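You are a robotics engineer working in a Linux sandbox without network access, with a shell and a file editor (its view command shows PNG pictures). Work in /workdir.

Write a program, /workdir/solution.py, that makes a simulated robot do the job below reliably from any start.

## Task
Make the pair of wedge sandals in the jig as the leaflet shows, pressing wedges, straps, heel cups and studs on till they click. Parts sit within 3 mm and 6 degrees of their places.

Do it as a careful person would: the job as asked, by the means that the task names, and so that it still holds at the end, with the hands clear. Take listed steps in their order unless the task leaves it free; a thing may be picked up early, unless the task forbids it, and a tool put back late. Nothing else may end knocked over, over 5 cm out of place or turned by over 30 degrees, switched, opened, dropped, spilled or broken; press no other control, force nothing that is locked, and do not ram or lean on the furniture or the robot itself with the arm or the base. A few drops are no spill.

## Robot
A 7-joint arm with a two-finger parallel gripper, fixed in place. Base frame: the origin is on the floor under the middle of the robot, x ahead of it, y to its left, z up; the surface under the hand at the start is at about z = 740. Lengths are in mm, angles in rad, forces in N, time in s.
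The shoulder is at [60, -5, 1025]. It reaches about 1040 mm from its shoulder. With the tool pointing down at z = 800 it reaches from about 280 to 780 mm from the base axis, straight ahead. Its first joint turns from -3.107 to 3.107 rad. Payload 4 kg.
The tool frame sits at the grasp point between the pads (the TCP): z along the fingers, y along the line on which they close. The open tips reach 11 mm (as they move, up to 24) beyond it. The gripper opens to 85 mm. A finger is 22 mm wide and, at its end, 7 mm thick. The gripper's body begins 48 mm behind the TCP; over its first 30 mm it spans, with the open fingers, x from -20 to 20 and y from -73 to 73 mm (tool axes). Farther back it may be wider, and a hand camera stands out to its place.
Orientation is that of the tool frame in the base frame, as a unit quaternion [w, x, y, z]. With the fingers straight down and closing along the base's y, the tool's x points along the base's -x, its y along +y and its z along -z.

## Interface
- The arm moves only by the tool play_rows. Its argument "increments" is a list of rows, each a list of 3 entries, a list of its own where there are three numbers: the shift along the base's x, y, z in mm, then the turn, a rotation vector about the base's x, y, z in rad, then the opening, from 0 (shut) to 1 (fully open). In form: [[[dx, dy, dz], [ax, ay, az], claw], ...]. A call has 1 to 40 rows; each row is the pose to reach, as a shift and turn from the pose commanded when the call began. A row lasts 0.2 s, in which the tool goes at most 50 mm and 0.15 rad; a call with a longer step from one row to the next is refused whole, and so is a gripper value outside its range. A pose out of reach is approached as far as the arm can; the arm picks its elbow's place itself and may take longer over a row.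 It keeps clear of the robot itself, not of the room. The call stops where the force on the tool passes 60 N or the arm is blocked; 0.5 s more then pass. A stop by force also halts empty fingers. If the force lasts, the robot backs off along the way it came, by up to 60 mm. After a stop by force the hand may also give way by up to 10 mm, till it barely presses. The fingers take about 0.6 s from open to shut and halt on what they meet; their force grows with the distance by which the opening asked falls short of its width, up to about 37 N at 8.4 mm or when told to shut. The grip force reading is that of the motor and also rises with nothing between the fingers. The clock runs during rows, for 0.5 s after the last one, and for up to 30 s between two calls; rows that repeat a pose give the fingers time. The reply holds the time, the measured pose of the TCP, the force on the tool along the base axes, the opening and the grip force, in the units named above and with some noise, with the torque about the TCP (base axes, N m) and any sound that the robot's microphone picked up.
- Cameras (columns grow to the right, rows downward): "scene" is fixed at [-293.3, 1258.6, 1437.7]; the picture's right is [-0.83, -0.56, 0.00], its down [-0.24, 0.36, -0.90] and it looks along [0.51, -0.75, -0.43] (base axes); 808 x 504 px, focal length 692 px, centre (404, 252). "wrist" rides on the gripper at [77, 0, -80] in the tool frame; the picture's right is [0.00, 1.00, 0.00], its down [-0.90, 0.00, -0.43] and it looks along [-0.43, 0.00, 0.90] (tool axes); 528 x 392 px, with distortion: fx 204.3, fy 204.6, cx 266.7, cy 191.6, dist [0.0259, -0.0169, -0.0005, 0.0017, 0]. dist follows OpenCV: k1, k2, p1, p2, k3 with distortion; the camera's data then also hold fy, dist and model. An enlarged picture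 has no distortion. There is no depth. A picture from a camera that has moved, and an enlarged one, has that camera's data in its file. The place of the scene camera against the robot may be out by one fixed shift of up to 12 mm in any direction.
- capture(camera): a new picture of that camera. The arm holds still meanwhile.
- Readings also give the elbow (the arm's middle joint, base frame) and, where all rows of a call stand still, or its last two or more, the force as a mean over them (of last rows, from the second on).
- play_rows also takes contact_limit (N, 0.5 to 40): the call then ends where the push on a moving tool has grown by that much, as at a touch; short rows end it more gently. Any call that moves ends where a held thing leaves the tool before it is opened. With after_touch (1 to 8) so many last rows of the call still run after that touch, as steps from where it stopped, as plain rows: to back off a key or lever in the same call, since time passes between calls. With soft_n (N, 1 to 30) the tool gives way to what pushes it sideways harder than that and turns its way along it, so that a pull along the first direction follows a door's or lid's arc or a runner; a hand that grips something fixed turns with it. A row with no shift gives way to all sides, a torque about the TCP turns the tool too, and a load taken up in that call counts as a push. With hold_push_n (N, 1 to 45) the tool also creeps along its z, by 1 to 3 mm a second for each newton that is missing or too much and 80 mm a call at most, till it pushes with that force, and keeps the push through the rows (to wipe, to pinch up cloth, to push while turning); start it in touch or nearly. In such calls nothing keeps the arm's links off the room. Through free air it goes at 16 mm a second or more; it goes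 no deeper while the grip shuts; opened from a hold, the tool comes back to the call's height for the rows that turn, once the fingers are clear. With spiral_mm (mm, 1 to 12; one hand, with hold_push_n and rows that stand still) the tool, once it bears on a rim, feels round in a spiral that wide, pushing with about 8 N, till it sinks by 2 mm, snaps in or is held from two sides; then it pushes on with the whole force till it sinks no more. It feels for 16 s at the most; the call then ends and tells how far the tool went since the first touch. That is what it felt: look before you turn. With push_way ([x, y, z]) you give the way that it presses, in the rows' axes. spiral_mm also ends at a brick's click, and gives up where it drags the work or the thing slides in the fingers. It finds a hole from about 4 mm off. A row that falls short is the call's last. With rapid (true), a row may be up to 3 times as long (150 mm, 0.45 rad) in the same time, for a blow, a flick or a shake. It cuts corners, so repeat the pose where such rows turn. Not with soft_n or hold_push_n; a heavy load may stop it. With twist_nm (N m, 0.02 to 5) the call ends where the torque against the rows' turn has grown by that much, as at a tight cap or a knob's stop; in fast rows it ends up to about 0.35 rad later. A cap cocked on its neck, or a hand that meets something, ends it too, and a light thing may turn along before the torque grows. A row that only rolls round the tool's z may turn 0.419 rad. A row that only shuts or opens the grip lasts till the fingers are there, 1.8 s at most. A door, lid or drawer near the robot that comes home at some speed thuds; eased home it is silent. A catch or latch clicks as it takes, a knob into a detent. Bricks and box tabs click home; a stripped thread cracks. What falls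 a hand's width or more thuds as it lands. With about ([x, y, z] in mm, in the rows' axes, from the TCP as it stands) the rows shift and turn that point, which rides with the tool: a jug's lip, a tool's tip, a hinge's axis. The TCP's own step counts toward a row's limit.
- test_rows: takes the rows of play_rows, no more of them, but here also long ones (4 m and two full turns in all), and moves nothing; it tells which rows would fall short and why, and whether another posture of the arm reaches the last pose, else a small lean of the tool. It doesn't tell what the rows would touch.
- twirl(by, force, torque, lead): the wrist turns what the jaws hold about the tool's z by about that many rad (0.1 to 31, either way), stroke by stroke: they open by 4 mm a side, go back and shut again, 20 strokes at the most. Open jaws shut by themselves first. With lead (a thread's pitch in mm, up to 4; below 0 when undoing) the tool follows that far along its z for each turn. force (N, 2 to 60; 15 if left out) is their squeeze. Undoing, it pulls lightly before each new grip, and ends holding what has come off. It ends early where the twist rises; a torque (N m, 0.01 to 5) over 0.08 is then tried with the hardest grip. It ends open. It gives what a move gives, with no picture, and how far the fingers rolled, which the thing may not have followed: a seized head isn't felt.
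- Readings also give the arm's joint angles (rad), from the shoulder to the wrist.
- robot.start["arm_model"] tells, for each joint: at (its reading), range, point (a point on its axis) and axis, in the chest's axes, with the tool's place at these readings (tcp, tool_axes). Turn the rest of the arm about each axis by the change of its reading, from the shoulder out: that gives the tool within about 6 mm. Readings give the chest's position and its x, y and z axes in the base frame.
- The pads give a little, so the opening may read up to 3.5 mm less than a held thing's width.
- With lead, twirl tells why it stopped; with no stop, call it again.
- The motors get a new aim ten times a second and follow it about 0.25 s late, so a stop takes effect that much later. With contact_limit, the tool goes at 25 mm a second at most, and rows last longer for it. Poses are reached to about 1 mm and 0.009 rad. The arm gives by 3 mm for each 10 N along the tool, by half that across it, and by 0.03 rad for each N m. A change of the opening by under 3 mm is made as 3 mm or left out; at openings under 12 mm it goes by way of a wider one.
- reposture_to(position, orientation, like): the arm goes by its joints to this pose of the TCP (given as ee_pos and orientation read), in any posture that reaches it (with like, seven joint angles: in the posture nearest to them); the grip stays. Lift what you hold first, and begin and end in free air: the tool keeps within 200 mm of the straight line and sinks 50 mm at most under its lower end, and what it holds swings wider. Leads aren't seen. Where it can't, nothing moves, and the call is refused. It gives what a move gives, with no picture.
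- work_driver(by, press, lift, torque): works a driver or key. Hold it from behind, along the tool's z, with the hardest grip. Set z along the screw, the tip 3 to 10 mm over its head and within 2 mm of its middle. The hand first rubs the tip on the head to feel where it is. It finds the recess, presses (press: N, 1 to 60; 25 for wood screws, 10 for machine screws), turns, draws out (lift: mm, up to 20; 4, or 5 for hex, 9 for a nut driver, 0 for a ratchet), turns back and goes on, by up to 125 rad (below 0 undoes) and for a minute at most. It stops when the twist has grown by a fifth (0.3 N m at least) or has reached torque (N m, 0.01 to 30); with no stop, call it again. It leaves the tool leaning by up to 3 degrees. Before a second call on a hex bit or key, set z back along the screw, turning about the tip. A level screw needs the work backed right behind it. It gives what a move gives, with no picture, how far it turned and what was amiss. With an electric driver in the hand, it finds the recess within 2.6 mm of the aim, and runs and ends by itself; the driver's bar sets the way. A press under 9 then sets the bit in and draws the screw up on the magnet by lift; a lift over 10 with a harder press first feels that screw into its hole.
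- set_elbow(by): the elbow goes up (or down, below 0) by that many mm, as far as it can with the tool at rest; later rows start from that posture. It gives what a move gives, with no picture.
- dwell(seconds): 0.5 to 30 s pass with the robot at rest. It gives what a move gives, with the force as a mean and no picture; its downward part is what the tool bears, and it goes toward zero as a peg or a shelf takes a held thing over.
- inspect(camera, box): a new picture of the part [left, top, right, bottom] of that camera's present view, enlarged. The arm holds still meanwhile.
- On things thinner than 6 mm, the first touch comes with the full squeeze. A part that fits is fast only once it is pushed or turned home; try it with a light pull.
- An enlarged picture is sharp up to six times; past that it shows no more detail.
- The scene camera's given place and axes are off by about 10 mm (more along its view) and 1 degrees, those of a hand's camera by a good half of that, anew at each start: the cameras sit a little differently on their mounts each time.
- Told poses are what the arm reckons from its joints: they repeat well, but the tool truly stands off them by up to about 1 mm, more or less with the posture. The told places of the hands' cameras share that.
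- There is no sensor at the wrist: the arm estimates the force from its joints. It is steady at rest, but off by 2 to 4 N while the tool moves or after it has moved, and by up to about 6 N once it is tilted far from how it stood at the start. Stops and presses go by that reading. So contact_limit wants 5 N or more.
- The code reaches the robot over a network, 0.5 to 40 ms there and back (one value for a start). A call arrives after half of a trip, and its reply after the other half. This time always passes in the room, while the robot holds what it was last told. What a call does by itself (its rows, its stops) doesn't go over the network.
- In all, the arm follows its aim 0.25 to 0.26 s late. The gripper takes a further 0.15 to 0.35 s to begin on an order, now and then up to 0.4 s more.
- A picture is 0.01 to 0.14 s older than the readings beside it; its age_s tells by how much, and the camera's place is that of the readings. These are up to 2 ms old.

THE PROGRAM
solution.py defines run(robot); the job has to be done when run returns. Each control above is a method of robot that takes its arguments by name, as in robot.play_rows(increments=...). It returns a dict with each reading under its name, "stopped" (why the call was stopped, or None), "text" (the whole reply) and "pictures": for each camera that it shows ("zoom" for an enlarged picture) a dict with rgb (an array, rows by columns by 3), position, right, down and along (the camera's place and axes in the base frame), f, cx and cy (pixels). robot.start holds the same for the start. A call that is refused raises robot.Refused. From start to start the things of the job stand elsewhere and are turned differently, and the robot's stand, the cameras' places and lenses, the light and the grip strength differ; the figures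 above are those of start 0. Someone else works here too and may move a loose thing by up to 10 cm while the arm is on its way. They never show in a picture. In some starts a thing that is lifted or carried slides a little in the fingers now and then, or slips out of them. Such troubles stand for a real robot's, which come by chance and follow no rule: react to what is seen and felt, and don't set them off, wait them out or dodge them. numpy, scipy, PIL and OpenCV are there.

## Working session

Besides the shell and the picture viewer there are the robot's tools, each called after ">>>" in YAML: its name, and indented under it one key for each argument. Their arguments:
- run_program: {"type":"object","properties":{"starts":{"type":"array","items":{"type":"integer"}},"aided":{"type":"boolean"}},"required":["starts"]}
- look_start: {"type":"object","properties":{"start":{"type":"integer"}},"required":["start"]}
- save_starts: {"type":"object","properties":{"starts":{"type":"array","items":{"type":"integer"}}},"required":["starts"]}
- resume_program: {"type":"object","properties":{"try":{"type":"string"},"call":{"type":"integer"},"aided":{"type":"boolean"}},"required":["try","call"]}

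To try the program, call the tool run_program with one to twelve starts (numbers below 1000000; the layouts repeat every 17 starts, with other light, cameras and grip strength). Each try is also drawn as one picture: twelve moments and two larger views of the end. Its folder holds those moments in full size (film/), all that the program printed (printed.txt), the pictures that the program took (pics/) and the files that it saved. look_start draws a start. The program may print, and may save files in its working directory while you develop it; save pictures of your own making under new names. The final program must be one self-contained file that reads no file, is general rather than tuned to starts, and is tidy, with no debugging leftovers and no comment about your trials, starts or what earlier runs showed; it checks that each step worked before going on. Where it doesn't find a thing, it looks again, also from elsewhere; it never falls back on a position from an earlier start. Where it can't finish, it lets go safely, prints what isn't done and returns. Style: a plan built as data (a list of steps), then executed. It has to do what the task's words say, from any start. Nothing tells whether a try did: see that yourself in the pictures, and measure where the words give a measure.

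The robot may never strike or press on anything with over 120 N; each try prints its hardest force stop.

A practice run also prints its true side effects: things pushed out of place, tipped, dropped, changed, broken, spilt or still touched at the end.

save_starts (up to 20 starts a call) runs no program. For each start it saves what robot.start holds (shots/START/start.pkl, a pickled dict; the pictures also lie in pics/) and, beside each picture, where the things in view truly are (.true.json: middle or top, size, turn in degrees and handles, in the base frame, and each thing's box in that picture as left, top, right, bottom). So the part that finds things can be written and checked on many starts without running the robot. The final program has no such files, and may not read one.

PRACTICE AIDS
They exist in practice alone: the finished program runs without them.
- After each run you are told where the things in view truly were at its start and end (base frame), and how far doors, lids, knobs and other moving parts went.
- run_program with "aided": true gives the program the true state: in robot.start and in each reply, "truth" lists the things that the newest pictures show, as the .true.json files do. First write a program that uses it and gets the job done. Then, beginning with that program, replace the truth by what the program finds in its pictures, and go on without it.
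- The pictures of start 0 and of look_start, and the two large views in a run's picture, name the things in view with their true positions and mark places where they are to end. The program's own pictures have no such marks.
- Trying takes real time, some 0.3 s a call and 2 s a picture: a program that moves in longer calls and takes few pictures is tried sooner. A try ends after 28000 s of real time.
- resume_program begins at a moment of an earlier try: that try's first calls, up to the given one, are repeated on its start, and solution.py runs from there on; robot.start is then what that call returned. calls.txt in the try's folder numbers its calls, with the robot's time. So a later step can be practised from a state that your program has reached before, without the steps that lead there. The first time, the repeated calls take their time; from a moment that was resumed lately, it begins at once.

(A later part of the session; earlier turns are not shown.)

```bash
cd /workdir && cat src/f_arm.py src/g_planner.py
```

```text
# ----------------------------------------------------------------------------------- arm

DOWN = turn(x=np.pi)
SHOULDER = np.array([60.0, 0.0, 1025.0])
UPPER_ARM, FOREARM, HAND = 420.8, 314.3, 309.5
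WIDEST = 85.0
CLEAR_FIELD = unit([-0.14, 0, 1])
ROW_LENGTH, ROW_TURN, ROWS_A_CALL = 47.0, 0.14, 21
FINGER = loft([level(rectangle(-x, x, inner, outer), -back) for back, x, inner, outer in (
    (0, 11, 0, 7), (12, 11, 0, 8), (37, 11, 0, 19), (39, 20, 1, 25), (52, 20, 1, 31), (66, 20, 0, 31))])
PALM = prism(rectangle(-20, 20, -62, 62), -85, -52)
BODY = joined([PALM, prism(circle(47), -360, -72),
               prism(rectangle(45, 95, -20, 20), -100, -62), prism(rectangle(-57, -35, -25, 25), -110, -66)])
FINGER_POINTS = np.vstack([FINGER.edges[:, 0], thinned(cloud(FINGER), 7),
                           thinned(cloud(prism(rectangle(-11, 11, 0, 7), -9, 0)), 3)])
BODY_POINTS = np.vstack([BODY.edges[:, 0], thinned(cloud(BODY), 18)])


class Trouble(Exception):
    """Something did not go as planned; the step has to be taken up anew."""


class Missing(Trouble):
    """A part is nowhere to be found."""


class FellShort(Trouble):
    """The arm could not get to a pose."""


def fingertip(width):
    """How far the fingertips reach beyond the TCP."""
    return np.sqrt(57.15 ** 2 - (np.clip(width, 0, WIDEST) / 2 - 5) ** 2) - 32.6


def fingers(points, width):
    """Points of one finger, given from the middle of its tip's inner edge, for both fingers."""
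    one = points + np.stack([0 * width, width / 2, fingertip(width)], -1)[..., None, :]
    return np.concatenate([one, one * [-1, -1, 1]], -2)


def azimuth(point):
    return np.arctan2(point[1] - SHOULDER[1], point[0] - SHOULDER[0])


def posture(tool):
    """The joint angles for tool poses, with the elbow straight up."""
    wrist = tool[..., :3, 3] - HAND * tool[..., :3, 2] - SHOULDER
    span = np.linalg.norm(wrist, axis=-1)
    bend = np.clip((span ** 2 - UPPER_ARM ** 2 - FOREARM ** 2) / (2 * UPPER_ARM * FOREARM), -1, 1)
    q1, q4 = np.arctan2(wrist[..., 1], wrist[..., 0]), np.arccos(bend)
    q2 = np.arccos(wrist[..., 2] / span) - np.arctan2(FOREARM * np.sin(q4), UPPER_ARM + FOREARM * bend)
    forearm = Rotation.from_euler("ZY", np.stack([q1, q2 + q4], -1).reshape(-1, 2))
    m = forearm.inv().as_matrix().reshape(*q1.shape, 3, 3) @ tool[..., :3, :3]
    q5, q6 = -np.arctan2(m[..., 1, 2], m[..., 0, 2]), np.arccos(np.clip(m[..., 2, 2], -1, 1))
    return np.stack([q1, q2, 0 * q1, q4, q5, q6, np.arctan2(m[..., 2, 1], m[..., 2, 0])], -1)


def tool_pose(q):
    upper = shift(*SHOULDER) @ turn(z=q[0]) @ turn(y=q[1]) @ shift(z=UPPER_ARM)
    lower = upper @ turn(y=q[3]) @ shift(z=FOREARM)
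    return lower @ turn(z=-q[4]) @ turn(y=q[5]) @ turn(z=np.pi - q[6]) @ shift(z=HAND)


def reachable(tool):
    """Whether the arm gets there well within its joints' ranges and with its wrist bent."""
    q = posture(tool)
    return ((q > [-2.6, -0.1, -1, 0.25, -1.9, 0.22, -2.7]) & (q < [2.6, 2.1, 1, 2.47, 1.9, 1.92, 2.7])).all(-1)


def first_reachable(poses):
    return next((pose for pose in poses if reachable(pose)), poses[-1])


def in_rows(path, length=ROW_LENGTH):
    """Poses along a path, after its first, that are one row apart."""
    apart = [max(distance / length, angle / ROW_TURN, 1e-6) for distance, angle in map(difference, path, path[1:])]
    run, path = np.cumsum([0] + apart), np.array(path)
    at = np.linspace(0, run[-1], int(np.ceil(run[-1])) + 1)[1:]
    turns = Slerp(run, Rotation.from_matrix(path[:, :3, :3]))(at).as_matrix()
    places = np.transpose([np.interp(at, run, path[:, k, 3]) for k in range(3)])
    return list(map(frame, turns, places))


class Arm:
    """Moves the arm and works its camera. load: the thing held, with its pose in the tool's frame."""

    def __init__(self, robot):
        self.robot, self.opening, self.load, self.held_width, self.sounds = robot, WIDEST, None, np.inf, []
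        self.read(robot.start)
        self.aim = self.tool
        self.lens = picture = robot.start["pictures"]["wrist"]
        axes = Rotation.from_matrix(np.transpose([picture[k] for k in ("right", "down", "along")]))
        self.mount = inverse(self.tool) @ frame(axes.as_matrix(), picture["position"])
        self.blue = table_tint(picture["rgb"])

    def read(self, reply):
        self.tool = frame(Rotation.from_quat(np.roll(reply["orientation"], -1)).as_matrix(), reply["ee_pos"])
        self.joints, self.width = np.array(reply["joint angles"]), reply["grip_width"]
        self.force, self.squeeze = np.array(reply["force"]), reply["grip_force"]
        self.sounds += [word for word in ("snap", "pop") if word in str(reply.get("heard"))]
        return reply

    @property
    def holding(self):
        return self.load is not None and self.squeeze > 2 and self.width > max(self.held_width - 4, 2)

    @property
    def clicked(self):
        return self.sounds[-1:] == ["snap"]

    def play(self, poses, **options):
        """Plays the poses as rows, in as many calls as it takes. Tells why they stopped early, if they did.

        Rows count from the pose last commanded; `aim` keeps track of that.
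        """
        for first in range(0, len(poses), ROWS_A_CALL):
            batch = poses[first:first + ROWS_A_CALL]
            rows = [[(pose[:3, 3] - self.aim[:3, 3]).tolist(), rotation_vector(pose @ inverse(self.aim)).tolist(),
                     float(self.opening / WIDEST)] for pose in batch]
            reply = self.read(self.robot.play_rows(increments=rows, **options))
            stopped, short = reply["stopped"], any("out of reach" in key for key in reply)
            self.aim = batch[-1].copy()
            if stopped or "hold_push_n" in options:
                self.aim[2, 3] = self.tool[2, 3]
            self.aim = between(self.aim, self.tool, 0.2 if close(self.aim, self.tool, 2, 0.015) else 1)
            if stopped:
                self.held_width = np.inf if "left the tool" in stopped else self.held_width
                return stopped
            if short:
                raise FellShort("the arm fell short")

    def move(self, poses):
        """Follows the poses; where the arm falls short, it raises its elbow and goes on."""
        try:
            stopped = self.play(poses)
        except FellShort:
            self.read(self.robot.set_elbow(by=200))
            nearest = np.argmin([np.dot(difference(pose, self.tool), [1, 300]) for pose in poses[:-1]])
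            stopped = self.play(in_rows([self.aim] + poses[nearest + 1:]) + poses[-1:])
        if stopped:
            raise Trouble(stopped)

    def line(self, goal, length=ROW_LENGTH):
        self.move(in_rows([self.aim, goal], length) + [goal])

    def lower(self, goal, creep):
        """Goes down to the goal, slowly for the last mm, till it touches. Tells whether it did."""
        near = [shift(z=creep) @ goal] if self.aim[2, 3] > goal[2, 3] + creep + 1 else []
        rows = (in_rows([self.aim] + near, 5) if near else []) + in_rows((near or [self.aim]) + [goal], 1.2)
        return bool(self.play(rows, contact_limit=6))

    def push(self, force, **options):
        """Bears straight down with this force for a moment. Tells how far the tool sank."""
        height = self.tool[2, 3]
        self.play([self.aim] * 5, hold_push_n=float(force), push_way=[0, 0, -1], **options)
        return height - self.tool[2, 3]

    def grip(self, opening):
        self.opening = np.clip(opening, 0, WIDEST)
        self.play([self.aim])

    def take(self, thing, opening):
        """Shuts the fingers to this opening on a thing."""
        self.grip(opening)
        self.load, self.held_width = Thing(thing.kind, inverse(self.tool) @ thing.pose), self.width

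    def unwind(self, goal):
        """Goes to a pose in free air by the joints, to take up the usual posture there."""
        quaternion = np.roll(Rotation.from_matrix(goal[:3, :3]).as_quat(), 1)
        self.read(self.robot.reposture_to(position=goal[:3, 3].tolist(), orientation=quaternion.tolist(),
                                          like=posture(goal).tolist()))
        self.aim = self.tool

    def travel(self, goal, terrain):
        """Rises clear of the terrain, swings over as the joints would, and comes down on the goal.

        It draws in towards the shoulder on the way where that saves height or reach.
        """
        start, end = posture(self.tool), posture(goal)
        roll = self.joints[6] + self.joints[4] - start[4]
        start[6] = roll + wrap(start[6] - roll)
        swing = np.array([tool_pose(q) for q in np.linspace(start, end, 3 + int(abs(end - start).max() / 0.04))])
        share = np.linspace(0, 1, len(swing))
        inward = unit((SHOULDER - swing[:, :3, 3]) * [1, 1, 0]) * np.minimum(5 * share * (1 - share), 1)[:, None]
        points = np.vstack([BODY_POINTS, fingers(FINGER_POINTS, self.width), fingers(FINGER_POINTS, self.opening)]
                           + ([apply(self.load.pose, thinned(self.load.kind.points, 8))] if self.load else []))
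        options = []
        for pull in np.array([0, 0.15, 0.3]) * difference(self.tool, goal)[0]:
            path = swing.copy()
            path[:, :3, 3] += pull * inward
            lift = terrain.lift(np.array([apply(pose, points) for pose in path]))
            path[:, 2, 3] += lift
            options.append((lift.max() + 0.7 * pull + 500 * np.mean(~reachable(path)), lift, list(path)))
        _, lift, path = min(options, key=lambda option: option[0])
        rise = in_rows([self.aim, path[0]]) + path[:1] if lift[0] > 3 else []
        fall = path[-1:] + in_rows([path[-1], goal]) if lift[-1] > 3 else []
        across = in_rows([path[0] if rise else self.aim, *path[1:-1], path[-1] if fall else goal])
        self.move(rise + across + fall + [goal])

    def visit(self, viewpoint, terrain):
        """Travels to a viewpoint, or as near as the arm gets."""
        with suppress(FellShort):
            self.travel(viewpoint, terrain)

    def viewpoint(self, target, distance, lean=0.0, lean_to=0.0, spin=0.0):
        """The tool pose that has the target amid the camera's clear field.

        lean_to, where the fingers lean to, and spin, where the camera is, count from straight outward.
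        """
        rotation = turn(z=azimuth(target) + lean_to) @ turn(y=-lean) @ turn(z=spin - lean_to) @ DOWN
        return shift(*target - apply(rotation, self.mount[:3, 3] + distance * CLEAR_FIELD)) @ rotation

    def view(self, points=None):
        """An enlarged picture that just holds the points, or all that the camera sees."""
        camera, size = self.tool @ self.mount, np.array(self.lens["rgb"].shape[1::-1])
        low, high = np.zeros(2), size
        if points is not None:
            local = apply(inverse(camera), points)
            pixels = local[:, :2] / np.maximum(local[:, 2:], 10) * self.lens["f"] + [self.lens["cx"], self.lens["cy"]]
            pixels = np.clip(pixels, 0, size)
            extent = size * max((np.ptp(pixels, axis=0) / size).max(), 1 / 6)
            low = np.clip((pixels.min(0) + pixels.max(0) - extent) / 2, 0, size - extent)
            high = low + extent
        reply = self.robot.inspect(camera="wrist", box=[int(round(v)) for v in (*low, *high)])
        hand = fingers(FINGER.triangles.reshape(-1, 3), self.width).reshape(-1, 3, 3)
        view = View(reply["pictures"]["zoom"], camera, apply(self.tool, np.vstack([hand, PALM.triangles])), self.blue)
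        self.blue = view.blue
        return view

# ------------------------------------------------------------------------------- planner

LEANS = np.radians([0, 13, -13, 26, -26, 38, -38, 45, -45, 52, -52])
MOST_LEAN = np.radians(60)
YAWS = np.arange(12) * np.pi / 6
SWIVELS = np.linspace(-0.3, 0.3, 21)
PAD, TIP_GAP, SIDE_GAP, DROP, HOP = 11.0, 0.6, 5.0, 8.0, 6.0


class Grasp(NamedTuple):
    """The tool's pose in a thing's frame, with the thing's width between the pads."""
    pose: np.ndarray
    width: float
    price: float
    to_seat: bool

    @property
    def opening(self):
        return np.clip(self.width + 2 * SIDE_GAP, 13, WIDEST)


def grasps_on(kind, pose, floor):
    """All ways to take a thing that lies at this pose, with the fingertips off the floor."""
    found, points = [], apply(pose, kind.points[::1 + len(kind.points) // 15000])
    for pinch in kind.pinches:
        point, y = apply(pose, pinch.point), pose[:3, :3] @ unit(pinch.axis)
        if abs(y[2]) > 0.5:
            continue
        near = points[abs((points - point) @ y) < pinch.reach] - point
        across = near[np.linalg.norm(np.cross(near, y), axis=1) < 4] @ y
        room = point[2] - floor - TIP_GAP - abs(y[2]) * (np.ptp(across) / 2 + SIDE_GAP + 7)
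        for lean in LEANS:
            z = apply(turn(*y * lean), unit(y * y[2] - UP))
            x = np.cross(y, z) * (-1 if np.cross(y, z)[2] > 0 else 1)
            side = np.clip((room + pinch.depth * z[2]) / max(-x[2], 1e-6), min(pinch.depth, PAD), PAD)
            share = min(1, room / -(pinch.depth * z[2] + side * x[2]))
            if share < 0.25:
                continue
            tips = share * (pinch.depth * z + side * x) - PAD * x if lean else share * pinch.depth * z
            held = near[(abs((near - tips) @ x) < PAD) & ((near - tips) @ z < 0)] - tips
            if len(held) < 10 or np.ptp(held @ y) > WIDEST - 5:
                continue
            ways = np.outer(np.cos(SWIVELS), y) + np.outer(np.sin(SWIVELS), x)
            closing = ways[np.argmin(np.ptp(held @ ways.T, axis=0) + 6 * abs(SWIVELS))] if np.ptp(across) < 8 else y
            held = held @ closing
            position = point + tips + closing * (held.min() + held.max()) / 2 - z * fingertip(np.ptp(held))
            found += [Grasp(inverse(pose) @ frame(np.c_[np.cross(way, z), way, z], position), np.ptp(held),
                            pinch.price + 6 * (1 - share), pinch.to_seat) for way in (closing, -closing)]
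    return found


def prices(kind, grasps, poses, terrain):
    """The price of each grasp on a thing at each of the poses, which are all tilted alike."""
    held = np.array([grasp.pose for grasp in grasps])
    tools = np.array(poses)[:, None] @ held
    opened = fingers(FINGER_POINTS, np.array([grasp.opening for grasp in grasps]))
    shut = fingers(FINGER_POINTS, np.array([grasp.width for grasp in grasps]))

    def placed(tool, points):
        return points @ tool[:, :3, :3].transpose(0, 2, 1) + tool[:, None, :3, 3]

    itself = Terrain([Thing(kind, poses[0])], terrain.floor)
    fine = (itself.clearance(placed(tools[0], opened), 1) > 0) & (itself.clearance(placed(tools[0], BODY_POINTS), 1) > 4)
    fine = fine & (tools[..., 2, 2] < -np.cos(MOST_LEAN)) & reachable(tools) & reachable(shift(z=70) @ tools)
    result = np.full(fine.shape, np.inf)
    for row, tool, chosen in zip(result, tools, fine):
        if chosen.any():
            tool = tool[chosen]
            tips, body = placed(tool, np.hstack([opened[chosen], shut[chosen]])), placed(tool, BODY_POINTS)
            q = posture(tool)
            price = (3 * (terrain.clearance(tips, 4) < 0) + 1.0 * (terrain.clearance(tips, 8) < 0)
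                     + 1.0 * (terrain.clearance(body, 22) < 15) + 2 * np.arccos(-tool[:, 2, 2].clip(-1, 1)) ** 2
                     + 0.1 * abs(q[:, 6]) + 2 * (q[:, 5] < 0.3) + 2 * (q[:, 5] > 1.75) + 2 * (q[:, 3] < 0.45))
            row[chosen] = np.where((terrain.clearance(tips, 1) > 0) & (terrain.clearance(body, 8) > 5), price, np.inf)
    return result


class Move(NamedTuple):
    """One carry of a part: to its seat, or to a resting place for a new grip. price: of the whole way."""
    price: float
    grasp: Grasp = None
    goal: np.ndarray = None
    seats: bool = False


NO_MOVE = Move(np.inf)


class Route:
    """The cheapest ways to get a sort of part to one of some like seats, by way of free spots."""

    def __init__(self, kind, seats, spots, terrain):
        self.kind, self.seats, self.spots, self.terrain, self.known = kind, seats, spots, terrain, {}
        self.rests = [self.around(align(down, -UP) @ symmetry) for down in kind.downs if spots
                      for symmetry in (kind.symmetries if abs(down[2]) < 0.5 else [np.eye(4)])]
        self.rest_grasps = [grasps_on(kind, poses[0], terrain.floor) for poses in self.rests]

    def around(self, rotation):
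        """The part tilted like this, on each spot and facing each way."""
        return [self.kind.standing(turn(z=yaw) @ rotation, spot) for spot in self.spots for yaw in YAWS]

    def placing(self, grasps, poses, gap):
        return prices(self.kind, grasps, shift(z=gap) @ poses, self.terrain)

    def taking(self, grasps, poses, terrain):
        """Those grasps that can take the part from any of the poses, and their prices at each."""
        if not grasps:
            return [], None
        price = prices(self.kind, grasps, poses, terrain) + [grasp.price for grasp in grasps]
        useful = np.isfinite(price).any(0)
        return [grasp for grasp, use in zip(grasps, useful) if use], price[:, useful]

    def onward(self, grasps, hops, slack=0.0):
        """The price from each grasp on: for each of the seats, then for each resting pose."""
        lean = np.arccos([np.clip(-grasp.pose[2, 2], -1, 1) for grasp in grasps])
        allowed = np.array([grasp.to_seat for grasp in grasps]) & (lean < self.kind.seat_lean + 0.1 * (slack > 0))
        seating = self.placing(grasps, self.seats, min(slack, 2)) + 12 * lean ** 2
        resting = [self.placing(grasps, poses, slack) + HOP + self.remaining(n, hops - 1)[:, None]
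                   for n, poses in enumerate(self.rests) if hops]
        return np.vstack([np.where(allowed, seating, np.inf)] + resting)

    def remaining(self, n, hops):
        """The price of the way on from each resting pose of one sort."""
        if (n, hops) not in self.known:
            grasps, price = self.taking(self.rest_grasps[n], self.rests[n], self.terrain)
            self.known[n, hops] = ((price + self.onward(grasps, hops).min(0)).min(1) if grasps
                                   else np.full(len(self.rests[n]), np.inf))
        return self.known[n, hops]

    def choice(self, grasps, goals, total, origin):
        """The best move by a table of prices; a goal far from the part's present pose costs more."""
        total = total + [[apart(origin, goal)] for goal in goals[:len(total)]]
        row, n = np.unravel_index(np.argmin(total), total.shape)
        return Move(total[row, n], grasps[n], goals[row], any(goals[row] is seat for seat in self.seats))

    def cheapest(self, grasps, price, origin, slack):
        best, goals = NO_MOVE, sum(self.rests, self.seats)
        for hops in range(3):
            if best.price - price.min() > hops * HOP:
                move = self.choice(grasps, goals, price + self.onward(grasps, hops, slack), origin)
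                best = move if move.price < best.price else best
        return best

    def tumble(self, grasps, price, origin):
        """A move that leaves the part as near to a proper rest as a grip allows, to tip over into it."""
        proper = np.vstack([apply(symmetry, self.kind.downs) for symmetry in self.kind.symmetries])
        for down in sorted([*proper, *directions(300)], key=lambda down: -max(proper @ down)):
            goals = self.around(align(down, -UP))
            total = price + 10 * HOP + self.placing(grasps, goals, DROP) if goals else np.inf
            if np.isfinite(total).any():
                return self.choice(grasps, goals, total, origin)
        return NO_MOVE

    def from_pose(self, pose, floor, terrain, tool, spurned=()):
        """The first move for a part that lies somewhere; if need be, one that ends with a small drop.

        spurned: poses of the tool at which a grip has failed.
        """
        def bias(goal):
            return apart(tool, goal) + 4 * sum(close(goal, failed, 6, 0.2) for failed in spurned)

        own = grasps_on(self.kind, pose, floor)
        for slack, offered in ((0, own), (0, sum(self.rest_grasps, own)), (DROP, sum(self.rest_grasps, own))):
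            grasps, price = self.taking(offered, [pose], terrain)
            if grasps:
                price = price + [2 * slack + bias(pose @ grasp.pose) for grasp in grasps]
                move = self.cheapest(grasps, price, pose, slack)
                if move.grasp:
                    return move
        return self.tumble(grasps, price, pose) if grasps else NO_MOVE

    def from_hand(self, planned, load, tool):
        """The next move for a part in the hand; the grasp as planned stands in for one that is near it."""
        held, pose = planned._replace(pose=inverse(load.pose)), tool @ load.pose
        tries = [(planned, 0.0), (held, 2.0)][::1 if close(held.pose, planned.pose, 3, 0.12) else -1]
        for grasp, slack in tries + [(held, DROP + 2)]:
            move = self.cheapest([grasp], np.zeros(1), pose, slack)
            if move.grasp:
                return move._replace(grasp=held)
        move = self.tumble([held], np.zeros(1), pose)
        if not move.grasp:
            raise Trouble("there is nowhere to put the part")
        return move


def apart(a, b):
    """A price for the way between two poses, that keeps a plan from wavering."""
    distance, angle = difference(a, b)
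    return min(distance / 150, 1) + min(2 * angle, 1) + distance / 1000 + 0.1 * angle
```

```bash
cd /workdir && cat src/h_job.py
```

```text
# ----------------------------------------------------------------------------------- job

CALIBRATION_VIEWS = (0.5, np.pi / 2, 1.7), (0.45, np.pi, 0.2), (0.15, 0, -0.2), (0.5, -np.pi / 2, -1.7)
SURVEY = [(x, 0) for x in range(520, -521, -260)] + [(x, 290) for x in range(-520, 521, 260)]
SEARCHES = (400, 0.9, 0.0), (280, -0.9, 0.0), (330, 2.2, 1.0)
FOLLOW_UPS = (330, None), (270, 1.5), (270, -1.5)
REVIEWS = (0, 0), (np.pi / 2, 1.6), (-np.pi / 2, -1.6), (np.pi, 0), (0.8, -1.6), (-0.8, 1.6)
ATTEMPTS = 8
SLIDES = [shift(z=z) @ turn(y=y) @ turn(z=swivel)
          for z in (0, 6) for y in np.linspace(-0.52, 0.52, 9) for swivel in (-0.14, 0, 0.14)]
TILTS = [shift(z=z) @ turn(x, y) for z in (3, 9, 16) for x in (-0.15, 0, 0.15) for y in (-0.15, 0, 0.15)]


def search_grid(distance):
    return [(x, y) for x in np.linspace(-560, 560, int(2200 / distance)) for y in np.linspace(-20, 330, int(1000 / distance))]


def jig_in(view, near, reach):
    """The jig as a camera sees it whose own pose may still be well off."""
    kind, evidence = KINDS["jig"], (2 * view.likeness("wood") - 1) * view.open
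    jig = view.search(kind, view.guesses(kind, evidence, [*near, TABLE], reach), FREE)
    return jig if jig and jig.support > SURE else None


def calibrated(sightings, mount):
    """The camera's mount and the jig's pose that agree best with all sightings of the jig."""
    def errors(x):
        jig, parts = sightings[0][1].pose @ nudge(x[6:]), [x[:6] / np.repeat([20, 0.05], 3)]
        parts.append(jig[:2, 2] / 0.0005)
        for tool, seen in sightings:
            pose = tool @ mount @ nudge(x[:6]) @ inverse(tool @ mount) @ seen.pose
            error = np.r_[pose[:3, 3] - jig[:3, 3], rotation_vector(pose @ inverse(jig))]
            spread = np.linalg.inv(seen.information) + np.diag(np.repeat([0.35, 0.0015], 3) ** 2)
            parts.append(np.linalg.solve(np.linalg.cholesky(spread), error))
        return np.concatenate(parts)

    best = least_squares(errors, np.zeros(12), x_scale=np.tile(np.repeat([1, 0.003], 3), 2))
    return mount @ nudge(best.x[:6]), sightings[0][1].pose @ nudge(best.x[6:]), abs(best.fun).max()


class Job:
    def __init__(self, robot):
        self.arm, self.scene, self.jig, self.grasp = Arm(robot), Scene(), None, None
        self.spurned, self.random = [], np.random.default_rng(0)

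    def find_jig(self):
        """Looks from where the arm is, then all round, till the jig is seen."""
        arm = self.arm
        for bearing in (None, 0.0, 0.7, -0.7, 1.4, -1.4):
            if bearing is not None:
                arm.unwind(arm.viewpoint(apply(turn(z=bearing), [450, 0, TABLE]), 440))
            jig = jig_in(arm.view(), arm.tool[:2, 3], 450)
            if jig:
                return jig
        raise Trouble("the jig is not to be seen")

    def calibrate(self):
        """Finds the jig's pose and the camera's true place on the hand from several views."""
        arm, jig, sightings = self.arm, self.find_jig(), []
        for n, (lean, lean_to, spin) in enumerate(CALIBRATION_VIEWS[::-1 if arm.joints[6] > 0 else 1]):
            poses = [arm.viewpoint(jig.centre, 330, lean * part, lean_to, spin) for part in (1, 0.7, 0.4, 0)]
            pose = first_reachable(poses)
            if n:
                arm.visit(pose, self.scene.terrain())
            else:
                arm.unwind(pose)
            seen = jig_in(arm.view(apply(jig.pose, 1.1 * jig.kind.corners)), jig.centre[:2], 70)
            if seen:
                sightings.append((arm.tool, seen))
        if len(sightings) < 3:
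            raise Trouble("the camera could not be calibrated")
        arm.mount, pose, _ = calibrated(sightings, arm.mount)
        self.jig = Thing(jig.kind, pose)
        self.scene.fixed, self.scene.floor = [self.jig], pose[2, 3] - JIG_THICKNESS

    def look_at(self, target, distance=400, spin=None, lean_to=0.0, lost=None):
        """Takes in what lies round a point of the table, from as steeply above as the arm can.

        Tells whether a part of the sort `lost` has turned up.
        """
        arm, terrain, target = self.arm, self.scene.terrain(), np.r_[target[:2], self.scene.floor]
        if spin is None:
            spin = wrap(heading(self.jig.pose) + np.pi / 2 - azimuth(target))
        for lean in (0.1, -0.1, 0.2, -0.2, 0.3, -0.3, 0.4, -0.4, 0.5, 0.6, 0.7, 0.8):
            pose = arm.viewpoint(target, distance, lean, lean_to, spin)
            if reachable(pose) and terrain.clearance(apply(pose, BODY_POINTS), 22) > 20:
                arm.visit(pose, terrain)
                field = level(rectangle(-0.6, 0.34, -0.6, 0.6), 1) * distance
                return self.scene.update(arm.view(apply(arm.tool @ shift(*arm.mount[:3, 3]), field)), lost)
        return False

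    def survey(self):
        arm, target = self.arm, apply(self.jig.pose, [100, 400, 0])
        ahead = wrap(heading(self.jig.pose) + np.pi / 2 - azimuth(target))
        poses = [arm.viewpoint(target, distance, 0.7, ahead, ahead) for distance in (620, 590, 560, 530)]
        arm.visit(first_reachable(poses), self.scene.terrain())
        self.scene.furnish(arm.view(), self.jig.pose)
        for x, y in SURVEY:
            self.look_at(apply(self.jig.pose, [x, y, 0]))

    def glance(self, thing):
        """Takes a close look at a thing and what lies round it, from where the hand is."""
        around = thing.centre + level(circle(thing.kind.radius + 35, 12), 0)
        self.scene.update(self.arm.view(np.vstack([around, around + 20 * UP])), suspect=thing)

    def follow_up(self):
        """Looks round the places from which things have gone, till they turn up."""
        gone, self.scene.gone = self.scene.gone, []
        for thing in gone:
            for distance, spin in FOLLOW_UPS:
                if not self.scene.lacks(thing.kind) or self.look_at(thing.centre, distance, spin, lost=thing.kind):
                    break
        self.scene.gone = []

    def search(self, kind):
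        """Looks all over the table for a sort of part, from nearer and from other sides each time."""
        for distance, spin, lean_to in SEARCHES:
            places = [apply(self.jig.pose, [x, y, 0]) for x, y in search_grid(distance)]
            while places:
                places.sort(key=lambda place: -np.linalg.norm(place - self.arm.tool[:3, 3]))
                if self.look_at(places.pop(), distance, spin, lean_to, kind):
                    return
        raise Missing(f"no {kind.name} is to be found")

    def base_of(self, step):
        return next(t for t in self.scene.fixed if t.kind is step.base)

    def seat_of(self, step):
        return self.base_of(step).pose @ step.seat

    def route(self, step):
        """A part that others sit on goes the way round in which their seats are given."""
        scene, kind = self.scene, step.kind
        turns = 1 if any(other.base is kind for other in PLAN) else None
        seats = [self.seat_of(step) @ symmetry for symmetry in kind.symmetries[:turns]]
        spots = scene.spots(self.jig.pose, kind, scene.terrain())
        return Route(kind, seats, spots, scene.terrain(*filter(scene.on_jig, scene.find(kind))))

    def approach(self, route):
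        """Goes over the part that is best to take, till a look from there bears the plan out."""
        arm, scene, looked = self.arm, self.scene, []
        for _ in range(8):
            self.follow_up()
            if not scene.find(route.kind):
                self.search(route.kind)
            moves = {t: route.from_pose(t.pose, scene.level(t.kind, t.pose), scene.terrain(t), arm.tool, self.spurned)
                     for t in scene.find(route.kind)}
            thing = min(moves, key=lambda t: moves[t].price - 4 * t.support - 40 * scene.on_jig(t) * t.support)
            grasp = moves[thing].grasp
            if not grasp:
                self.look_at(thing.centre, 230, self.random.uniform(-2, 2))
                raise Trouble(f"the {route.kind.name} can't be taken")
            hover = shift(z=40 + thing.kind.radius / 2) @ thing.pose @ grasp.pose
            arm.opening = grasp.opening
            if thing in looked and close(hover, arm.tool, 15, 0.3):
                return thing, moves[thing]
            arm.travel(hover, scene.terrain())
            if looked.count(thing) > 1:
                return thing, moves[thing]
            self.glance(thing)
            looked += [t for t in scene.find(route.kind) if np.linalg.norm(t.centre - thing.centre) < 15]
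        raise Trouble(f"the {route.kind.name} does not keep its place")

    def reach_for(self, thing, grasp):
        """Brings the open fingers round a part; where they have to go very low, they feel for the table."""
        arm, kind, goal = self.arm, thing.kind, thing.pose @ grasp.pose
        floor = self.scene.level(kind, thing.pose)
        shut, opened = [apply(goal, fingers(FINGER_POINTS, width))[:, 2].min() - floor
                        for width in (grasp.width, grasp.opening)]
        arm.line(shift(z=min(kind.outline(thing.pose, 0)[:, 2].max() - floor - opened + 14, 50)) @ goal, 20)
        seen = self.scene.check(arm.view(kind.outline(thing.pose, 8)), kind, thing.pose, 3, thing)
        if seen.seen > 0.3 and (seen.support < LIKELY / 2 or np.linalg.norm(seen.centre - thing.centre) > 4):
            self.spurned.append(goal)
            raise Trouble("the part has moved")
        touched = arm.lower(shift(z=-opened - 4) @ goal, 7) if shut < 2.5 else arm.lower(goal, 1)
        if touched and arm.tool[2, 3] - goal[2, 3] > max(4.5 - opened, 2):
            self.spurned.append(goal)
            raise Trouble("the fingers met something")
        if shut < 2.5:
            arm.line(shift(z=(arm.tool[2, 3] - goal[2, 3] + opened) * touched) @ goal)

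    def pick(self, thing, move):
        """Takes a part: hard where it is to be seated, more gently where it is soft or only turned over."""
        arm, kind, self.grasp, width = self.arm, thing.kind, move.grasp, move.grasp.width
        self.reach_for(thing, move.grasp)
        squeezed = kind.give * width if kind.give else width if move.seats else 6
        arm.take(thing, width - squeezed if width > 25 else 0)
        self.scene.loose.remove(thing)
        if not arm.holding or not -5 - kind.give * width < arm.width - width < 5:
            arm.held_width = np.inf
            self.spurned.append(thing.pose @ move.grasp.pose)
            raise Trouble("the grip missed")
        arm.line(shift(z=25) @ arm.aim, 10)

    def check_load(self, points=()):
        """Measures how the part sits in the fingers. Gives the picture, which also holds the points."""
        arm, kind = self.arm, self.arm.load.kind
        pose = arm.tool @ arm.load.pose
        view = arm.view(np.vstack([kind.outline(pose, 8), *points]))
        share = 1 - kind.give if arm.width < 20 else min((arm.width - 0.6) / self.grasp.width, 1)
        shape = kind.squeezed(inverse(arm.load.pose), share if kind.give and share < 0.975 else 1)
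        pads = arm.tool @ shift(z=fingertip(arm.width) - 6)
        held = view.follow(shape, pose, [pads @ slide @ inverse(pads) @ pose for slide in SLIDES])
        if held.support < LIKELY or not arm.holding:
            raise Trouble(f"the {kind.name} is not seen in the hand")
        arm.load = Thing(kind, inverse(arm.tool) @ held.pose, held.support)
        return view

    def carry(self, step, route):
        """Takes the part over its seat, or over a resting place if the grip does not do for that."""
        arm, checked = self.arm, False
        for _ in range(5):
            if not arm.holding:
                raise Trouble("the part slipped out")
            move = route.from_hand(self.grasp, arm.load, arm.tool)
            hover = shift(z=step.entry * move.seats + 18) @ move.goal @ move.grasp.pose
            if checked and close(hover, arm.tool, 15, 0.3):
                return move
            arm.travel(hover, self.scene.terrain())
            checked = self.check_load()
        raise Trouble("the part does not keep its place in the hand")

    def release(self):
        arm = self.arm
        thing, arm.load = Thing(arm.load.kind, arm.tool @ arm.load.pose), None
        arm.grip(self.grasp.opening)
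        top = apply(thing.pose, thing.kind.corners)[:, 2].max()
        arm.line(shift(z=max(top - arm.tool[2, 3], 0) + 45) @ arm.aim, 15)
        return thing

    def rest(self, move):
        """Sets the part down on the table."""
        arm, goal = self.arm, move.goal @ move.grasp.pose
        arm.line(shift(z=12) @ goal, 20)
        arm.lower(shift(z=-4) @ goal, 7)
        thing = self.release()
        thing.pose = thing.kind.resting(thing.pose, self.scene.floor)
        self.scene.loose.append(thing)

    def correction(self, view, step, part):
        """How the seat lies in this picture, as against where it was thought to be."""
        base = self.base_of(step)
        screens = self.scene.screens(view, base.kind, base.pose, base) + [part.triangles]
        seen = view.fit(base.kind, base.pose, LEVEL, 2.5, screens)
        return seen.pose @ inverse(base.pose) if seen.support > LIKELY else np.eye(4)

    def aim(self, step, move):
        """Lines the part up just over its seat. Tells the tool's pose that would have it seated.

        Tells nothing if the part has shifted so far in the fingers that the move has to be planned anew.
        """
        arm, seat = self.arm, move.goal
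        goal = planned = seat @ move.grasp.pose
        for _ in range(4):
            arm.line(shift(z=step.entry + 6) @ goal, 10)
            view = self.check_load([step.kind.outline(shift(z=-10) @ seat, 0.3 * step.kind.radius)])
            held = Thing(step.kind, arm.tool @ arm.load.pose)
            before, goal = goal, self.correction(view, step, held) @ seat @ inverse(arm.load.pose)
            if not close(planned, goal, 6, 0.1):
                return None
            if close(before, goal, 1.5, 0.03):
                break
        arm.line(shift(z=step.entry + 3) @ goal, 1.5)
        return goal

    def insert(self, step, move):
        """Lets the part down into its seat, feeling for the way in where it catches. Tells whether it let go."""
        arm, home = self.arm, self.aim(step, move)
        if home is None:
            return False
        arm.sounds.clear()
        arm.lower(shift(z=-3) @ home, step.entry + 6)
        flush, sank = home[2, 3] + (2.5 if step.clicks else 0.8), np.inf
        while sank > 1.5 and arm.tool[2, 3] > flush and arm.holding and not arm.clicked:
            sank = arm.push(10)
        if arm.tool[2, 3] > home[2, 3] + 3.5 and arm.holding and not arm.clicked:
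            arm.push(10, spiral_mm=2)
        is_in = arm.tool[2, 3] < home[2, 3] + 3.5
        if is_in and step.clicks and arm.holding and not arm.clicked:
            arm.push(np.clip(0.55 * arm.squeeze, 8, 20))
        if arm.force[2] > 6:
            arm.push(3)
        if is_in or arm.clicked or not arm.holding:
            self.release()
            return True
        arm.line(shift(z=step.entry + 10) @ arm.aim, 5)
        return False

    def press(self, step, seat):
        """Pushes a part home with the fingertips, harder and harder till it clicks."""
        arm, press = self.arm, step.kind.press
        goals = [seat @ symmetry @ shift(*press.point) @ turn(z=quarter) @ DOWN @ shift(z=-fingertip(press.opening))
                 for symmetry in step.kind.symmetries for quarter in (np.pi / 2, -np.pi / 2)]
        goal = min(goals, key=lambda goal: difference(goal, arm.tool)[1] + 9 * ~reachable(goal))
        arm.opening = press.opening
        arm.travel(shift(z=40) @ goal, self.scene.terrain())
        arm.lower(shift(z=-3) @ goal, 8)
        for force in (24, 28, 32, 36, 40, 45) if step.clicks else (10,):
            if not arm.clicked:
                arm.push(force)
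        arm.push(3)
        arm.opening = 70
        arm.line(shift(z=50) @ arm.aim, 15)

    def observe(self, step, seat):
        """The part as it lies at its seat."""
        kind = step.kind
        view = self.arm.view(kind.outline(seat, 16))
        centre = shift(*apply(seat, kind.centre))
        askew = [centre @ tilt @ inverse(centre) @ seat for tilt in TILTS]
        screens = self.scene.screens(view, kind, seat)
        part = view.follow(kind, seat, askew, screens)
        return part if view.filling(part, screens) > FILLED / 2 else Thing(kind, seat, 0.0)

    def settle(self, step, seat):
        """Makes sure that the part is home: by its click if it has one, and by its looks."""
        arm, scene = self.arm, self.scene
        for tries in range(3):
            part = self.observe(step, seat)
            off = step.kind.offset(seat, part.pose) if part.support > LIKELY else np.inf
            if arm.clicked if step.clicks else off < 2.5:
                error = inverse(seat) @ part.pose if off < 2.5 else np.eye(4)
                scene.fixed.append(Thing(step.kind, seat @ shift(*error[:2, 3]) @ turn(z=heading(error))))
                return
            if off == np.inf:
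                arm.visit(arm.viewpoint(part.centre, 200, 0.3, 0, 1.2 * tries - 0.6), scene.terrain())
            elif off < 6:
                scene.loose.append(part)
                self.press(step, seat)
                scene.loose.remove(part)
        (scene.loose if part.support > LIKELY else scene.gone).append(part)
        raise Trouble("the part is not home")

    def fetch_and_seat(self, step):
        route = self.route(step)
        for _ in range(7):
            if not self.arm.load:
                self.pick(*self.approach(route))
            move = self.carry(step, route)
            if not move.seats:
                self.rest(move)
            elif self.insert(step, move):
                return self.settle(step, move.goal)
        raise Trouble("the part does not go in")

    def set_down(self):
        """Puts what is in the hand on a free place of the table, as nearly at rest as the arm can."""
        arm, scene, load = self.arm, self.scene, self.arm.load
        terrain = scene.terrain()
        rest = frame(load.kind.resting(arm.tool @ load.pose, scene.floor)[:3, :3])
        goals = [load.kind.standing(turn(z=yaw) @ rest, spot) @ inverse(load.pose)
                 for spot in scene.spots(self.jig.pose, load.kind, terrain) for yaw in YAWS]
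        goal = min(goals, key=lambda goal: apart(arm.tool, goal) + 9 * ~reachable(goal), default=arm.aim)
        arm.travel(shift(z=35) @ goal, terrain)
        arm.lower(shift(z=-10) @ goal, 15)
        scene.gone.append(self.release())

    def withdraw(self):
        """Gets the hand empty and clear of the work."""
        arm, scene = self.arm, self.scene
        if arm.load and not arm.holding:
            scene.gone.append(Thing(arm.load.kind, arm.tool @ arm.load.pose))
            arm.load = None
            arm.grip(self.grasp.opening)
        try:
            arm.line(shift(z=max(scene.floor + 170 - arm.tool[2, 3], 10)) @ arm.aim, 15)
        except FellShort:
            arm.unwind(arm.viewpoint(self.jig.centre, 400))
        if arm.holding:
            self.set_down()
        arm.opening = 70

    def recover(self, step):
        """Withdraws and looks at where things went wrong. Tells whether the part has come to lie in its seat."""
        arm, scene, seat = self.arm, self.scene, self.seat_of(step)
        place, centre = arm.tool[:3, 3].copy(), apply(seat, step.kind.centre)
        self.withdraw()
        if np.linalg.norm((place - centre)[:2]) < step.kind.radius + 40:
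            arm.visit(first_reachable([arm.viewpoint(centre, 130 + step.kind.radius, lean) for lean in (0, 0.2, -0.2)]),
                      scene.terrain())
            part = self.observe(step, seat)
            if part.support > LIKELY and step.kind.offset(seat, part.pose) < 6:
                scene.loose = [t for t in scene.loose if t.kind is not step.kind or not overlap(t, part)]
                scene.gone = [t for t in scene.gone if t.kind is not step.kind]
                return True
        if not scene.gone:
            self.look_at(place + 40 * unit(place * [1, 1, 0]), 330)
        self.follow_up()
        return False

    def do(self, step):
        """Takes one step of the plan; after any trouble it takes it up anew."""
        self.arm.sounds.clear()
        for attempt in range(ATTEMPTS):
            try:
                if attempt and self.recover(step):
                    return self.settle(step, self.seat_of(step))
                return self.fetch_and_seat(step)
            except Missing:
                raise
            except Trouble as trouble:
                print(f"{step.title}: {trouble}")
        raise Trouble(f"the {step.title} would not go on")

    def review(self):
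        """Looks at the finished pair from several sides. Tells the steps whose parts are not in place."""
        arm, scene = self.arm, self.scene
        amiss = {step.title: thing for step, thing in zip(PLAN, scene.fixed[-len(PLAN):])}
        for lean_to, spin in REVIEWS:
            pose = arm.viewpoint(self.jig.centre + 45 * UP, 270, 0.45, lean_to, spin)
            if amiss and reachable(pose):
                arm.visit(pose, scene.terrain())
                view = arm.view(np.vstack([apply(t.pose, t.kind.corners) for t in amiss.values()]))
                for title, thing in list(amiss.items()):
                    seen = view.fit(thing.kind, thing.pose, LEVEL, 2.5, scene.screens(view, thing.kind, thing.pose, thing))
                    if seen.support > LIKELY and thing.kind.offset(thing.pose, seen.pose) < 3:
                        del amiss[title]
        return [step for step in PLAN if step.title in amiss]


def run(robot):
    job, undone = Job(robot), list(PLAN)
    try:
        job.calibrate()
        job.survey()
        while undone:
            job.do(undone[0])
            undone.pop(0)
        undone = job.review()
    except (Trouble, robot.Refused) as trouble:
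        print(f"Stopped: {trouble}")
        with suppress(Trouble, robot.Refused):
            job.withdraw()
    print("Not done: " + ", ".join(step.title for step in undone) if undone else "Both sandals are made.")
```

```bash
cd /workdir && cat dev/debug.py dev/run_steps.py steps.sh tr.sh f.sh build.sh dev/lib.py dev/show.py dev/t30.py
```

```text
# ---- DEBUG
import pickle, time as _time, traceback, os
np.set_printoptions(precision=2, suppress=True, linewidth=200)
LOG = []
_trace = open('trace.txt', 'w', buffering=1)
def trace(*a):
    _print(*a, file=_trace)
def describe(t):
    return f"{t.kind.name:16s} c={t.centre.round(1)} yaw={np.degrees(heading(t.pose)):.1f} tilt={np.degrees(np.arccos(np.clip(t.pose[2,2],-1,1))):.1f} sup={t.support:.2f} seen={t.seen:.2f}"
def dpose(p):
    return f"{p[:3,3].round(2)} {np.degrees(rotation_vector(p)).round(2)}"
SKIP = ('stopped','text','time','ee_pos','orientation','force','moment','grip_width','grip_force','joint angles','elbow','chest position','chest axes','pictures','truth')
class Spy:
    def __init__(s, robot):
        s.robot, s.start, s.Refused, s.n, s.t = robot, robot.start, robot.Refused, 0, 0.
    def __getattr__(s, name):
        def call(**kw):
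            r = getattr(s.robot, name)(**kw); s.n += 1; s.last = r; s.t = r.get('time', s.t)
            if name != 'inspect':
                extra = {k: v for k, v in r.items() if k not in SKIP and 'stops so far' not in k and 'allow' not in k and not k.startswith('stopped') and k != 'mean force'}
                opts = {k: v for k, v in kw.items() if k not in ('increments','position','orientation','like')}
                inc = kw.get('increments'); d = f" d={np.round(inc[-1][0],1)}" if inc else ''
                trace(f"   #{s.n} {s.t:.1f}s {name[:4]}[{len(inc or [])}]{d} {opts or ''} p={r['ee_pos']} F={r['force']} w={r['grip_width']}/{r['grip_force']:.0f} {'q='+str(np.round(r['joint angles'],1)) if len(inc or [0]*9)>7 and not opts else ''} {(r['stopped'] or '')[:60]} {extra or ''}")
            return r
        return call
_view = Arm.view
def view_logged(self, points=None):
    v = _view(self, points); r = self.robot.last
    e = dict(n=self.robot.n, pic=r['pictures']['zoom'], tool=self.tool, mount=self.mount, width=self.width, fingers=v.fingers.astype(np.float32), blue=v.blue, q=self.joints, fits=[])
    LOG.append(e); v.entry = e; trace(f"   #{self.robot.n} view {len(LOG)-1} f={v.f:.0f}")
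    return v
Arm.view = view_logged
_cal = calibrated
def calibrated(sightings, mount):
    m, j, e = _cal(sightings, mount); d = inverse(mount) @ m
    trace('CAL', [round(float(s.support), 2) for _, s in sightings], d[:3, 3], rotation_vector(d) * 1e3, 'jig', j[:3, 3], rotation_vector(j) * 57.3, 'worst', round(e, 1))
    return m, j, e
def _wrap(cls, name, before=None, after=None):
    f = getattr(cls, name, None)
    if f is None: return
    def g(self, *a, **k):
        memo = before(self, *a, **k) if before else None
        r = f(self, *a, **k)
        if after: after(self, r, memo, *a, **k)
        return r
    setattr(cls, name, g)
def _upd(self, r, old, view, *a, **k):
    view.entry['fits'] += [(t.kind.name, t.pose, t.support) for t in self.loose]
    for t in self.loose:
        if t not in old: trace('      + ' + describe(t))
        elif mismatch(t.kind, old[t], t.pose) > 3: trace(f'      ~ {mismatch(t.kind, old[t], t.pose):.1f} ' + describe(t))
    for t in old:
        if t not in self.loose: trace('      - ' + describe(t))
_wrap(Scene, 'hunt', lambda self, v, k: _time.process_time(), lambda self, r, t0, v, k: trace(f'      HUNT {k.name} {_time.process_time()-t0:.0f}s', [describe(t) for t in r]))
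_wrap(Scene, 'update', lambda self, *a, **k: {t: t.pose for t in self.loose}, _upd)
def _load(self, view, old, *a, **k):
    l = self.arm.load; view.entry['fits'].append((l.kind.name, self.arm.tool @ l.pose, l.support))
    trace(f'      load sup={l.support:.2f} moved {(l.pose[:3,3]-old[:3,3]).round(2)} {np.degrees(rotation_vector(l.pose @ inverse(old))).round(1)}')
_wrap(Job, 'check_load', lambda self, *a, **k: self.arm.load.pose, _load)
def _corr(self, r, memo, view, step, part):
    seat = self.base_of(step).pose @ step.seat
    trace('      base', dpose(inverse(seat) @ r @ seat))
_wrap(Job, 'correction', None, _corr)
_fit = View.fit
def _corr_fit(self, kind, guess, spread, *a):
    t = _fit(self, kind, guess, spread, *a)
    if spread is LEVEL: trace(f'      levelfit {kind.name} sup={t.support:.2f} seen={t.seen:.2f} off={kind.offset(guess, t.pose):.1f}'); self.entry['fits'].append((kind.name, t.pose, t.support))
    return t
View.fit = _corr_fit
_wrap(Job, 'reach_for', lambda self, t, g: trace(f'  PICK {describe(t)} w={g.width:.1f} lean={np.degrees(np.arccos(-(t.pose@g.pose)[2,2].clip(-1,1))):.0f} goal={(t.pose@g.pose)[:3,3]}'))
_wrap(Job, 'rest', lambda self, m: trace(f'  REST {dpose(m.goal)} price={m.price:.1f} goal={(m.goal@m.grasp.pose)[:3,3]}'))
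_wrap(Job, 'aim', None, lambda self, r, memo, *a: trace('  AIM REPLAN') if r is None else trace(f'  AIMED goal={r[:3,3]} off {(self.arm.tool[:3,3]-r[:3,3]).round(2)} {np.degrees(rotation_vector(self.arm.tool@inverse(r))).round(2)}'))
def _obs(self, r, memo, step, seat):
    LOG[-1]['fits'].append((r.kind.name, r.pose, r.support))
    trace(f'  SEEN {dpose(inverse(seat) @ r.pose)} mis={r.kind.offset(seat, r.pose):.1f} sup={r.support:.2f}')
_wrap(Job, 'observe', None, _obs)
def snapshot(job, tag):
    a = job.arm
    pickle.dump(dict(n=a.robot.n, mount=a.mount, blue=a.blue, lens=a.lens, opening=a.opening, floor=job.scene.floor,
        loose=[(t.kind.name, t.pose, t.support, t.seen) for t in job.scene.loose], fixed=[(t.kind.name, t.pose) for t in job.scene.fixed]), open(f'state_{tag}.pkl', 'wb'))
def restore(robot, path):
    d = pickle.load(open(path, 'rb'))
    start = dict(robot.start); start['pictures'] = {'wrist': d['lens']}
    spy = Spy(robot); spy.start = start; spy.n = d['n']
    job = Job(spy); a = job.arm; a.mount, a.blue, a.opening = d['mount'], d['blue'], d['opening']
    job.scene.floor = d['floor']; job.scene.loose = [Thing(KINDS[n], *r) for n, *r in d['loose']]; job.scene.fixed = [Thing(KINDS[n], p) for n, p in d['fixed']]
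    job.jig = job.scene.fixed[0]
    return job
def _do(self, step):
    i = [s.title for s in PLAN].index(step.title); snapshot(self, i)
    trace(f'STEP {i} {step.title} call={self.arm.robot.n} t={self.arm.robot.t:.0f} cpu={_time.process_time():.0f}')
_wrap(Job, 'do', _do)
_print = print
def print(*a):
    _print(*a); trace('!!', *a)
def dump():
    pickle.dump(LOG, open('log.pkl', 'wb'))
_run = run
def _rev(self, r, memo):
    trace('REVIEW', [s.title for s in r])
_wrap(Job, 'review', lambda self: snapshot(self, 20), _rev)
def run(robot):
    try:
        if not RESUME and LAST == 20: return _run(Spy(robot))
        if RESUME: job = restore(robot, f'/workdir/runs/{RESUME}/state_{FIRST}.pkl')
        else:
            job = Job(Spy(robot)); job.calibrate(); job.survey()
        for step in PLAN[FIRST:LAST]: job.do(step)
        if LAST == 20: job.review()
        snapshot(job, LAST); trace('END call', job.arm.robot.n)
    except Exception:
        trace(traceback.format_exc()); _print(traceback.format_exc()[-150:])
    finally:
        dump()
#!/bin/bash
# steps.sh FIRST LAST [RUN_DIR]: debug build that does PLAN[FIRST:LAST], resumed from RUN_DIR's state
cd /workdir; echo "FIRST, LAST, RESUME = $1, $2, '$3'" > tmp/cfg.py; ./build.sh dev/debug.py $X tmp/cfg.py dev/run_steps.py
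[ -n "$3" ] && python3 -c "import pickle;print('call',pickle.load(open('runs/$3/state_$1.pkl','rb'))['n'])"
true
#!/bin/bash
# tr.sh RUN [grep -v pattern]: compact trace
cat /workdir/runs/$1*/trace.txt | sed -e "s/, 'push_way': \[0, 0, -1\]//; s/'contact_limit': 6/CL/; s/'hold_push_n'/P/; s/stopped in row \([0-9]*\): the force on the tool changed.*/TOUCH \1/; s/ q=\[[^]]*\]//; s/'the tool went since the first touch'/went/; s/  */ /g" | grep -v "^ File\|^ [a-z~^]*[~^]\|view [0-9]" | grep -v "${2:-zzzz}" | cut -c1-170
#!/bin/bash
sed -e 's/ d=\[[^]]*\]//; s/stopped in row \([0-9]*\): the held thing.*/LEFT \1/; s/ [0-9]*\.[0-9]s play/ /; s/ seen=[0-9.]*//; s/\([0-9]\{3\}\)\.[0-9]*/\1/g' | cut -c1-120
#!/bin/bash
# build.sh [extra files]: concatenates src/*.py and the extras into solution.py
cd /workdir; for f in src/*.py "$@"; do cat $f; echo; done | python3 -c "
import sys,re
print(re.sub(r'\n{4,}','\n\n\n',sys.stdin.read()).rstrip())" > solution.py; python3 -m py_compile solution.py && wc -l solution.py; rm -rf __pycache__
import glob,sys,pickle,json,time
for _f in sorted(glob.glob('/workdir/src/*.py')): exec(compile(open(_f).read(),_f,'exec'))
sys.path.insert(0,'/workdir'); from mont import mont
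np.set_printoptions(precision=2,suppress=True,linewidth=170)
def draw(view,rgb,things,scale=1.0,label=True):
    im=cv2.resize(np.ascontiguousarray(rgb[...,::-1]),None,fx=scale,fy=scale,interpolation=cv2.INTER_CUBIC)
    for t in things:
        if not view.inside(view.pixels(apply(t.pose,t.kind.corners))).any(): continue
        P=view.edges(t.kind,t.pose,[])[0]
        for u in view.pixels(apply(t.pose,P)): cv2.circle(im,tuple(((u+.5)*scale*8-4).astype(int)),5,(0,255,0),-1,cv2.LINE_AA,3)
        u=view.pixels(t.centre)*scale
        if label and abs(u).max()<3000: cv2.putText(im,''.join(w[:3] for w in t.kind.name.split())+f' {t.support:.2f}',(int(u[0])-30,int(u[1])),0,0.4,(0,255,255),1,cv2.LINE_AA)
    return im
def describe(t):
    return f"{t.kind.name:16s} c={t.centre.round(1)} yaw={np.degrees(heading(t.pose)):.1f} tilt={np.degrees(np.arccos(np.clip(t.pose[2,2],-1,1))):.1f} sup={t.support:.2f} seen={t.seen:.2f}"
def state(path):
    d=pickle.load(open(glob.glob(path)[0],'rb')); s=Scene(); s.floor=d['floor']
    s.loose=[Thing(KINDS[n],*r) for n,*r in d['loose']]; s.fixed=[Thing(KINDS[n],p) for n,p in d['fixed']]
    j=Job.__new__(Job); j.scene=s; j.jig=s.fixed[0]; return j
def topmap(terrain, marks=(), path='/workdir/tmp/a.png', scale=1.0):
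    h=terrain.heights[1]; im=cv2.applyColorMap((np.sqrt(((h-terrain.floor)/120).clip(0,1))*255).astype(np.uint8),cv2.COLORMAP_JET)
    for m in marks:
        c=(np.array(m[:2])-terrain.origin).astype(int); cv2.circle(im,(int(c[1]),int(c[0])),6,(255,255,255),2)
    im=np.ascontiguousarray(im[::-1,::-1]); im=cv2.resize(im,None,fx=scale,fy=scale)
    if path: cv2.imwrite(path,im)
    return im
def logview(run,i):
    e=pickle.load(open(glob.glob(f'/workdir/runs/{run}*/log.pkl')[0],'rb'))[i]
    return View(e['pic'],e['tool']@e['mount'],e['fingers'].astype(float),e['blue']),e
# show.py RUN i j k ... : logged views with their fits
exec(open('/workdir/dev/lib.py').read())
import argparse; p=argparse.ArgumentParser(); p.add_argument('run'); p.add_argument('i',nargs='*',type=int); p.add_argument('-c',type=int,default=3); p.add_argument('-s',type=float,default=1); p.add_argument('-n',action='store_true'); a=p.parse_args()
L=pickle.load(open(glob.glob(f'/workdir/runs/{a.run}*/log.pkl')[0],'rb')); ims=[]
for i in a.i or range(len(L)):
    e=L[i]; v=View(e['pic'],e['tool']@e['mount'],e['fingers'].astype(float),e['blue'])
    im=draw(v,e['pic']['rgb'],[] if a.n else [Thing(KINDS[n],p,s) for n,p,s in e['fits']],a.s); cv2.putText(im,str(i),(3,14),0,.5,(0,255,255)); ims.append(im)
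mont(ims,'/workdir/tmp/a.png',a.c)
# replay updates: t30.py RUN STATE views...
exec(open('/workdir/dev/lib.py').read())
j=state(f'runs/{sys.argv[1]}/state_{sys.argv[2]}.pkl'); sc=j.scene; ims=[]
for i in sys.argv[3:]:
    v,e=logview(sys.argv[1],int(i)); old={t:t.pose for t in sc.loose}; t0=time.process_time(); sc.update(v); print('view',i,f'{time.process_time()-t0:.1f}s')
    for t in sc.loose:
        if t not in old: print('  +',describe(t))
        elif mismatch(t.kind,old[t],t.pose)>2: print('  ~',describe(t))
    for t in old:
        if t not in sc.loose: print('  -',describe(t))
    ims.append(draw(v,e['pic']['rgb'],sc.loose))
mont(ims,'/workdir/tmp/a.png',3)
```

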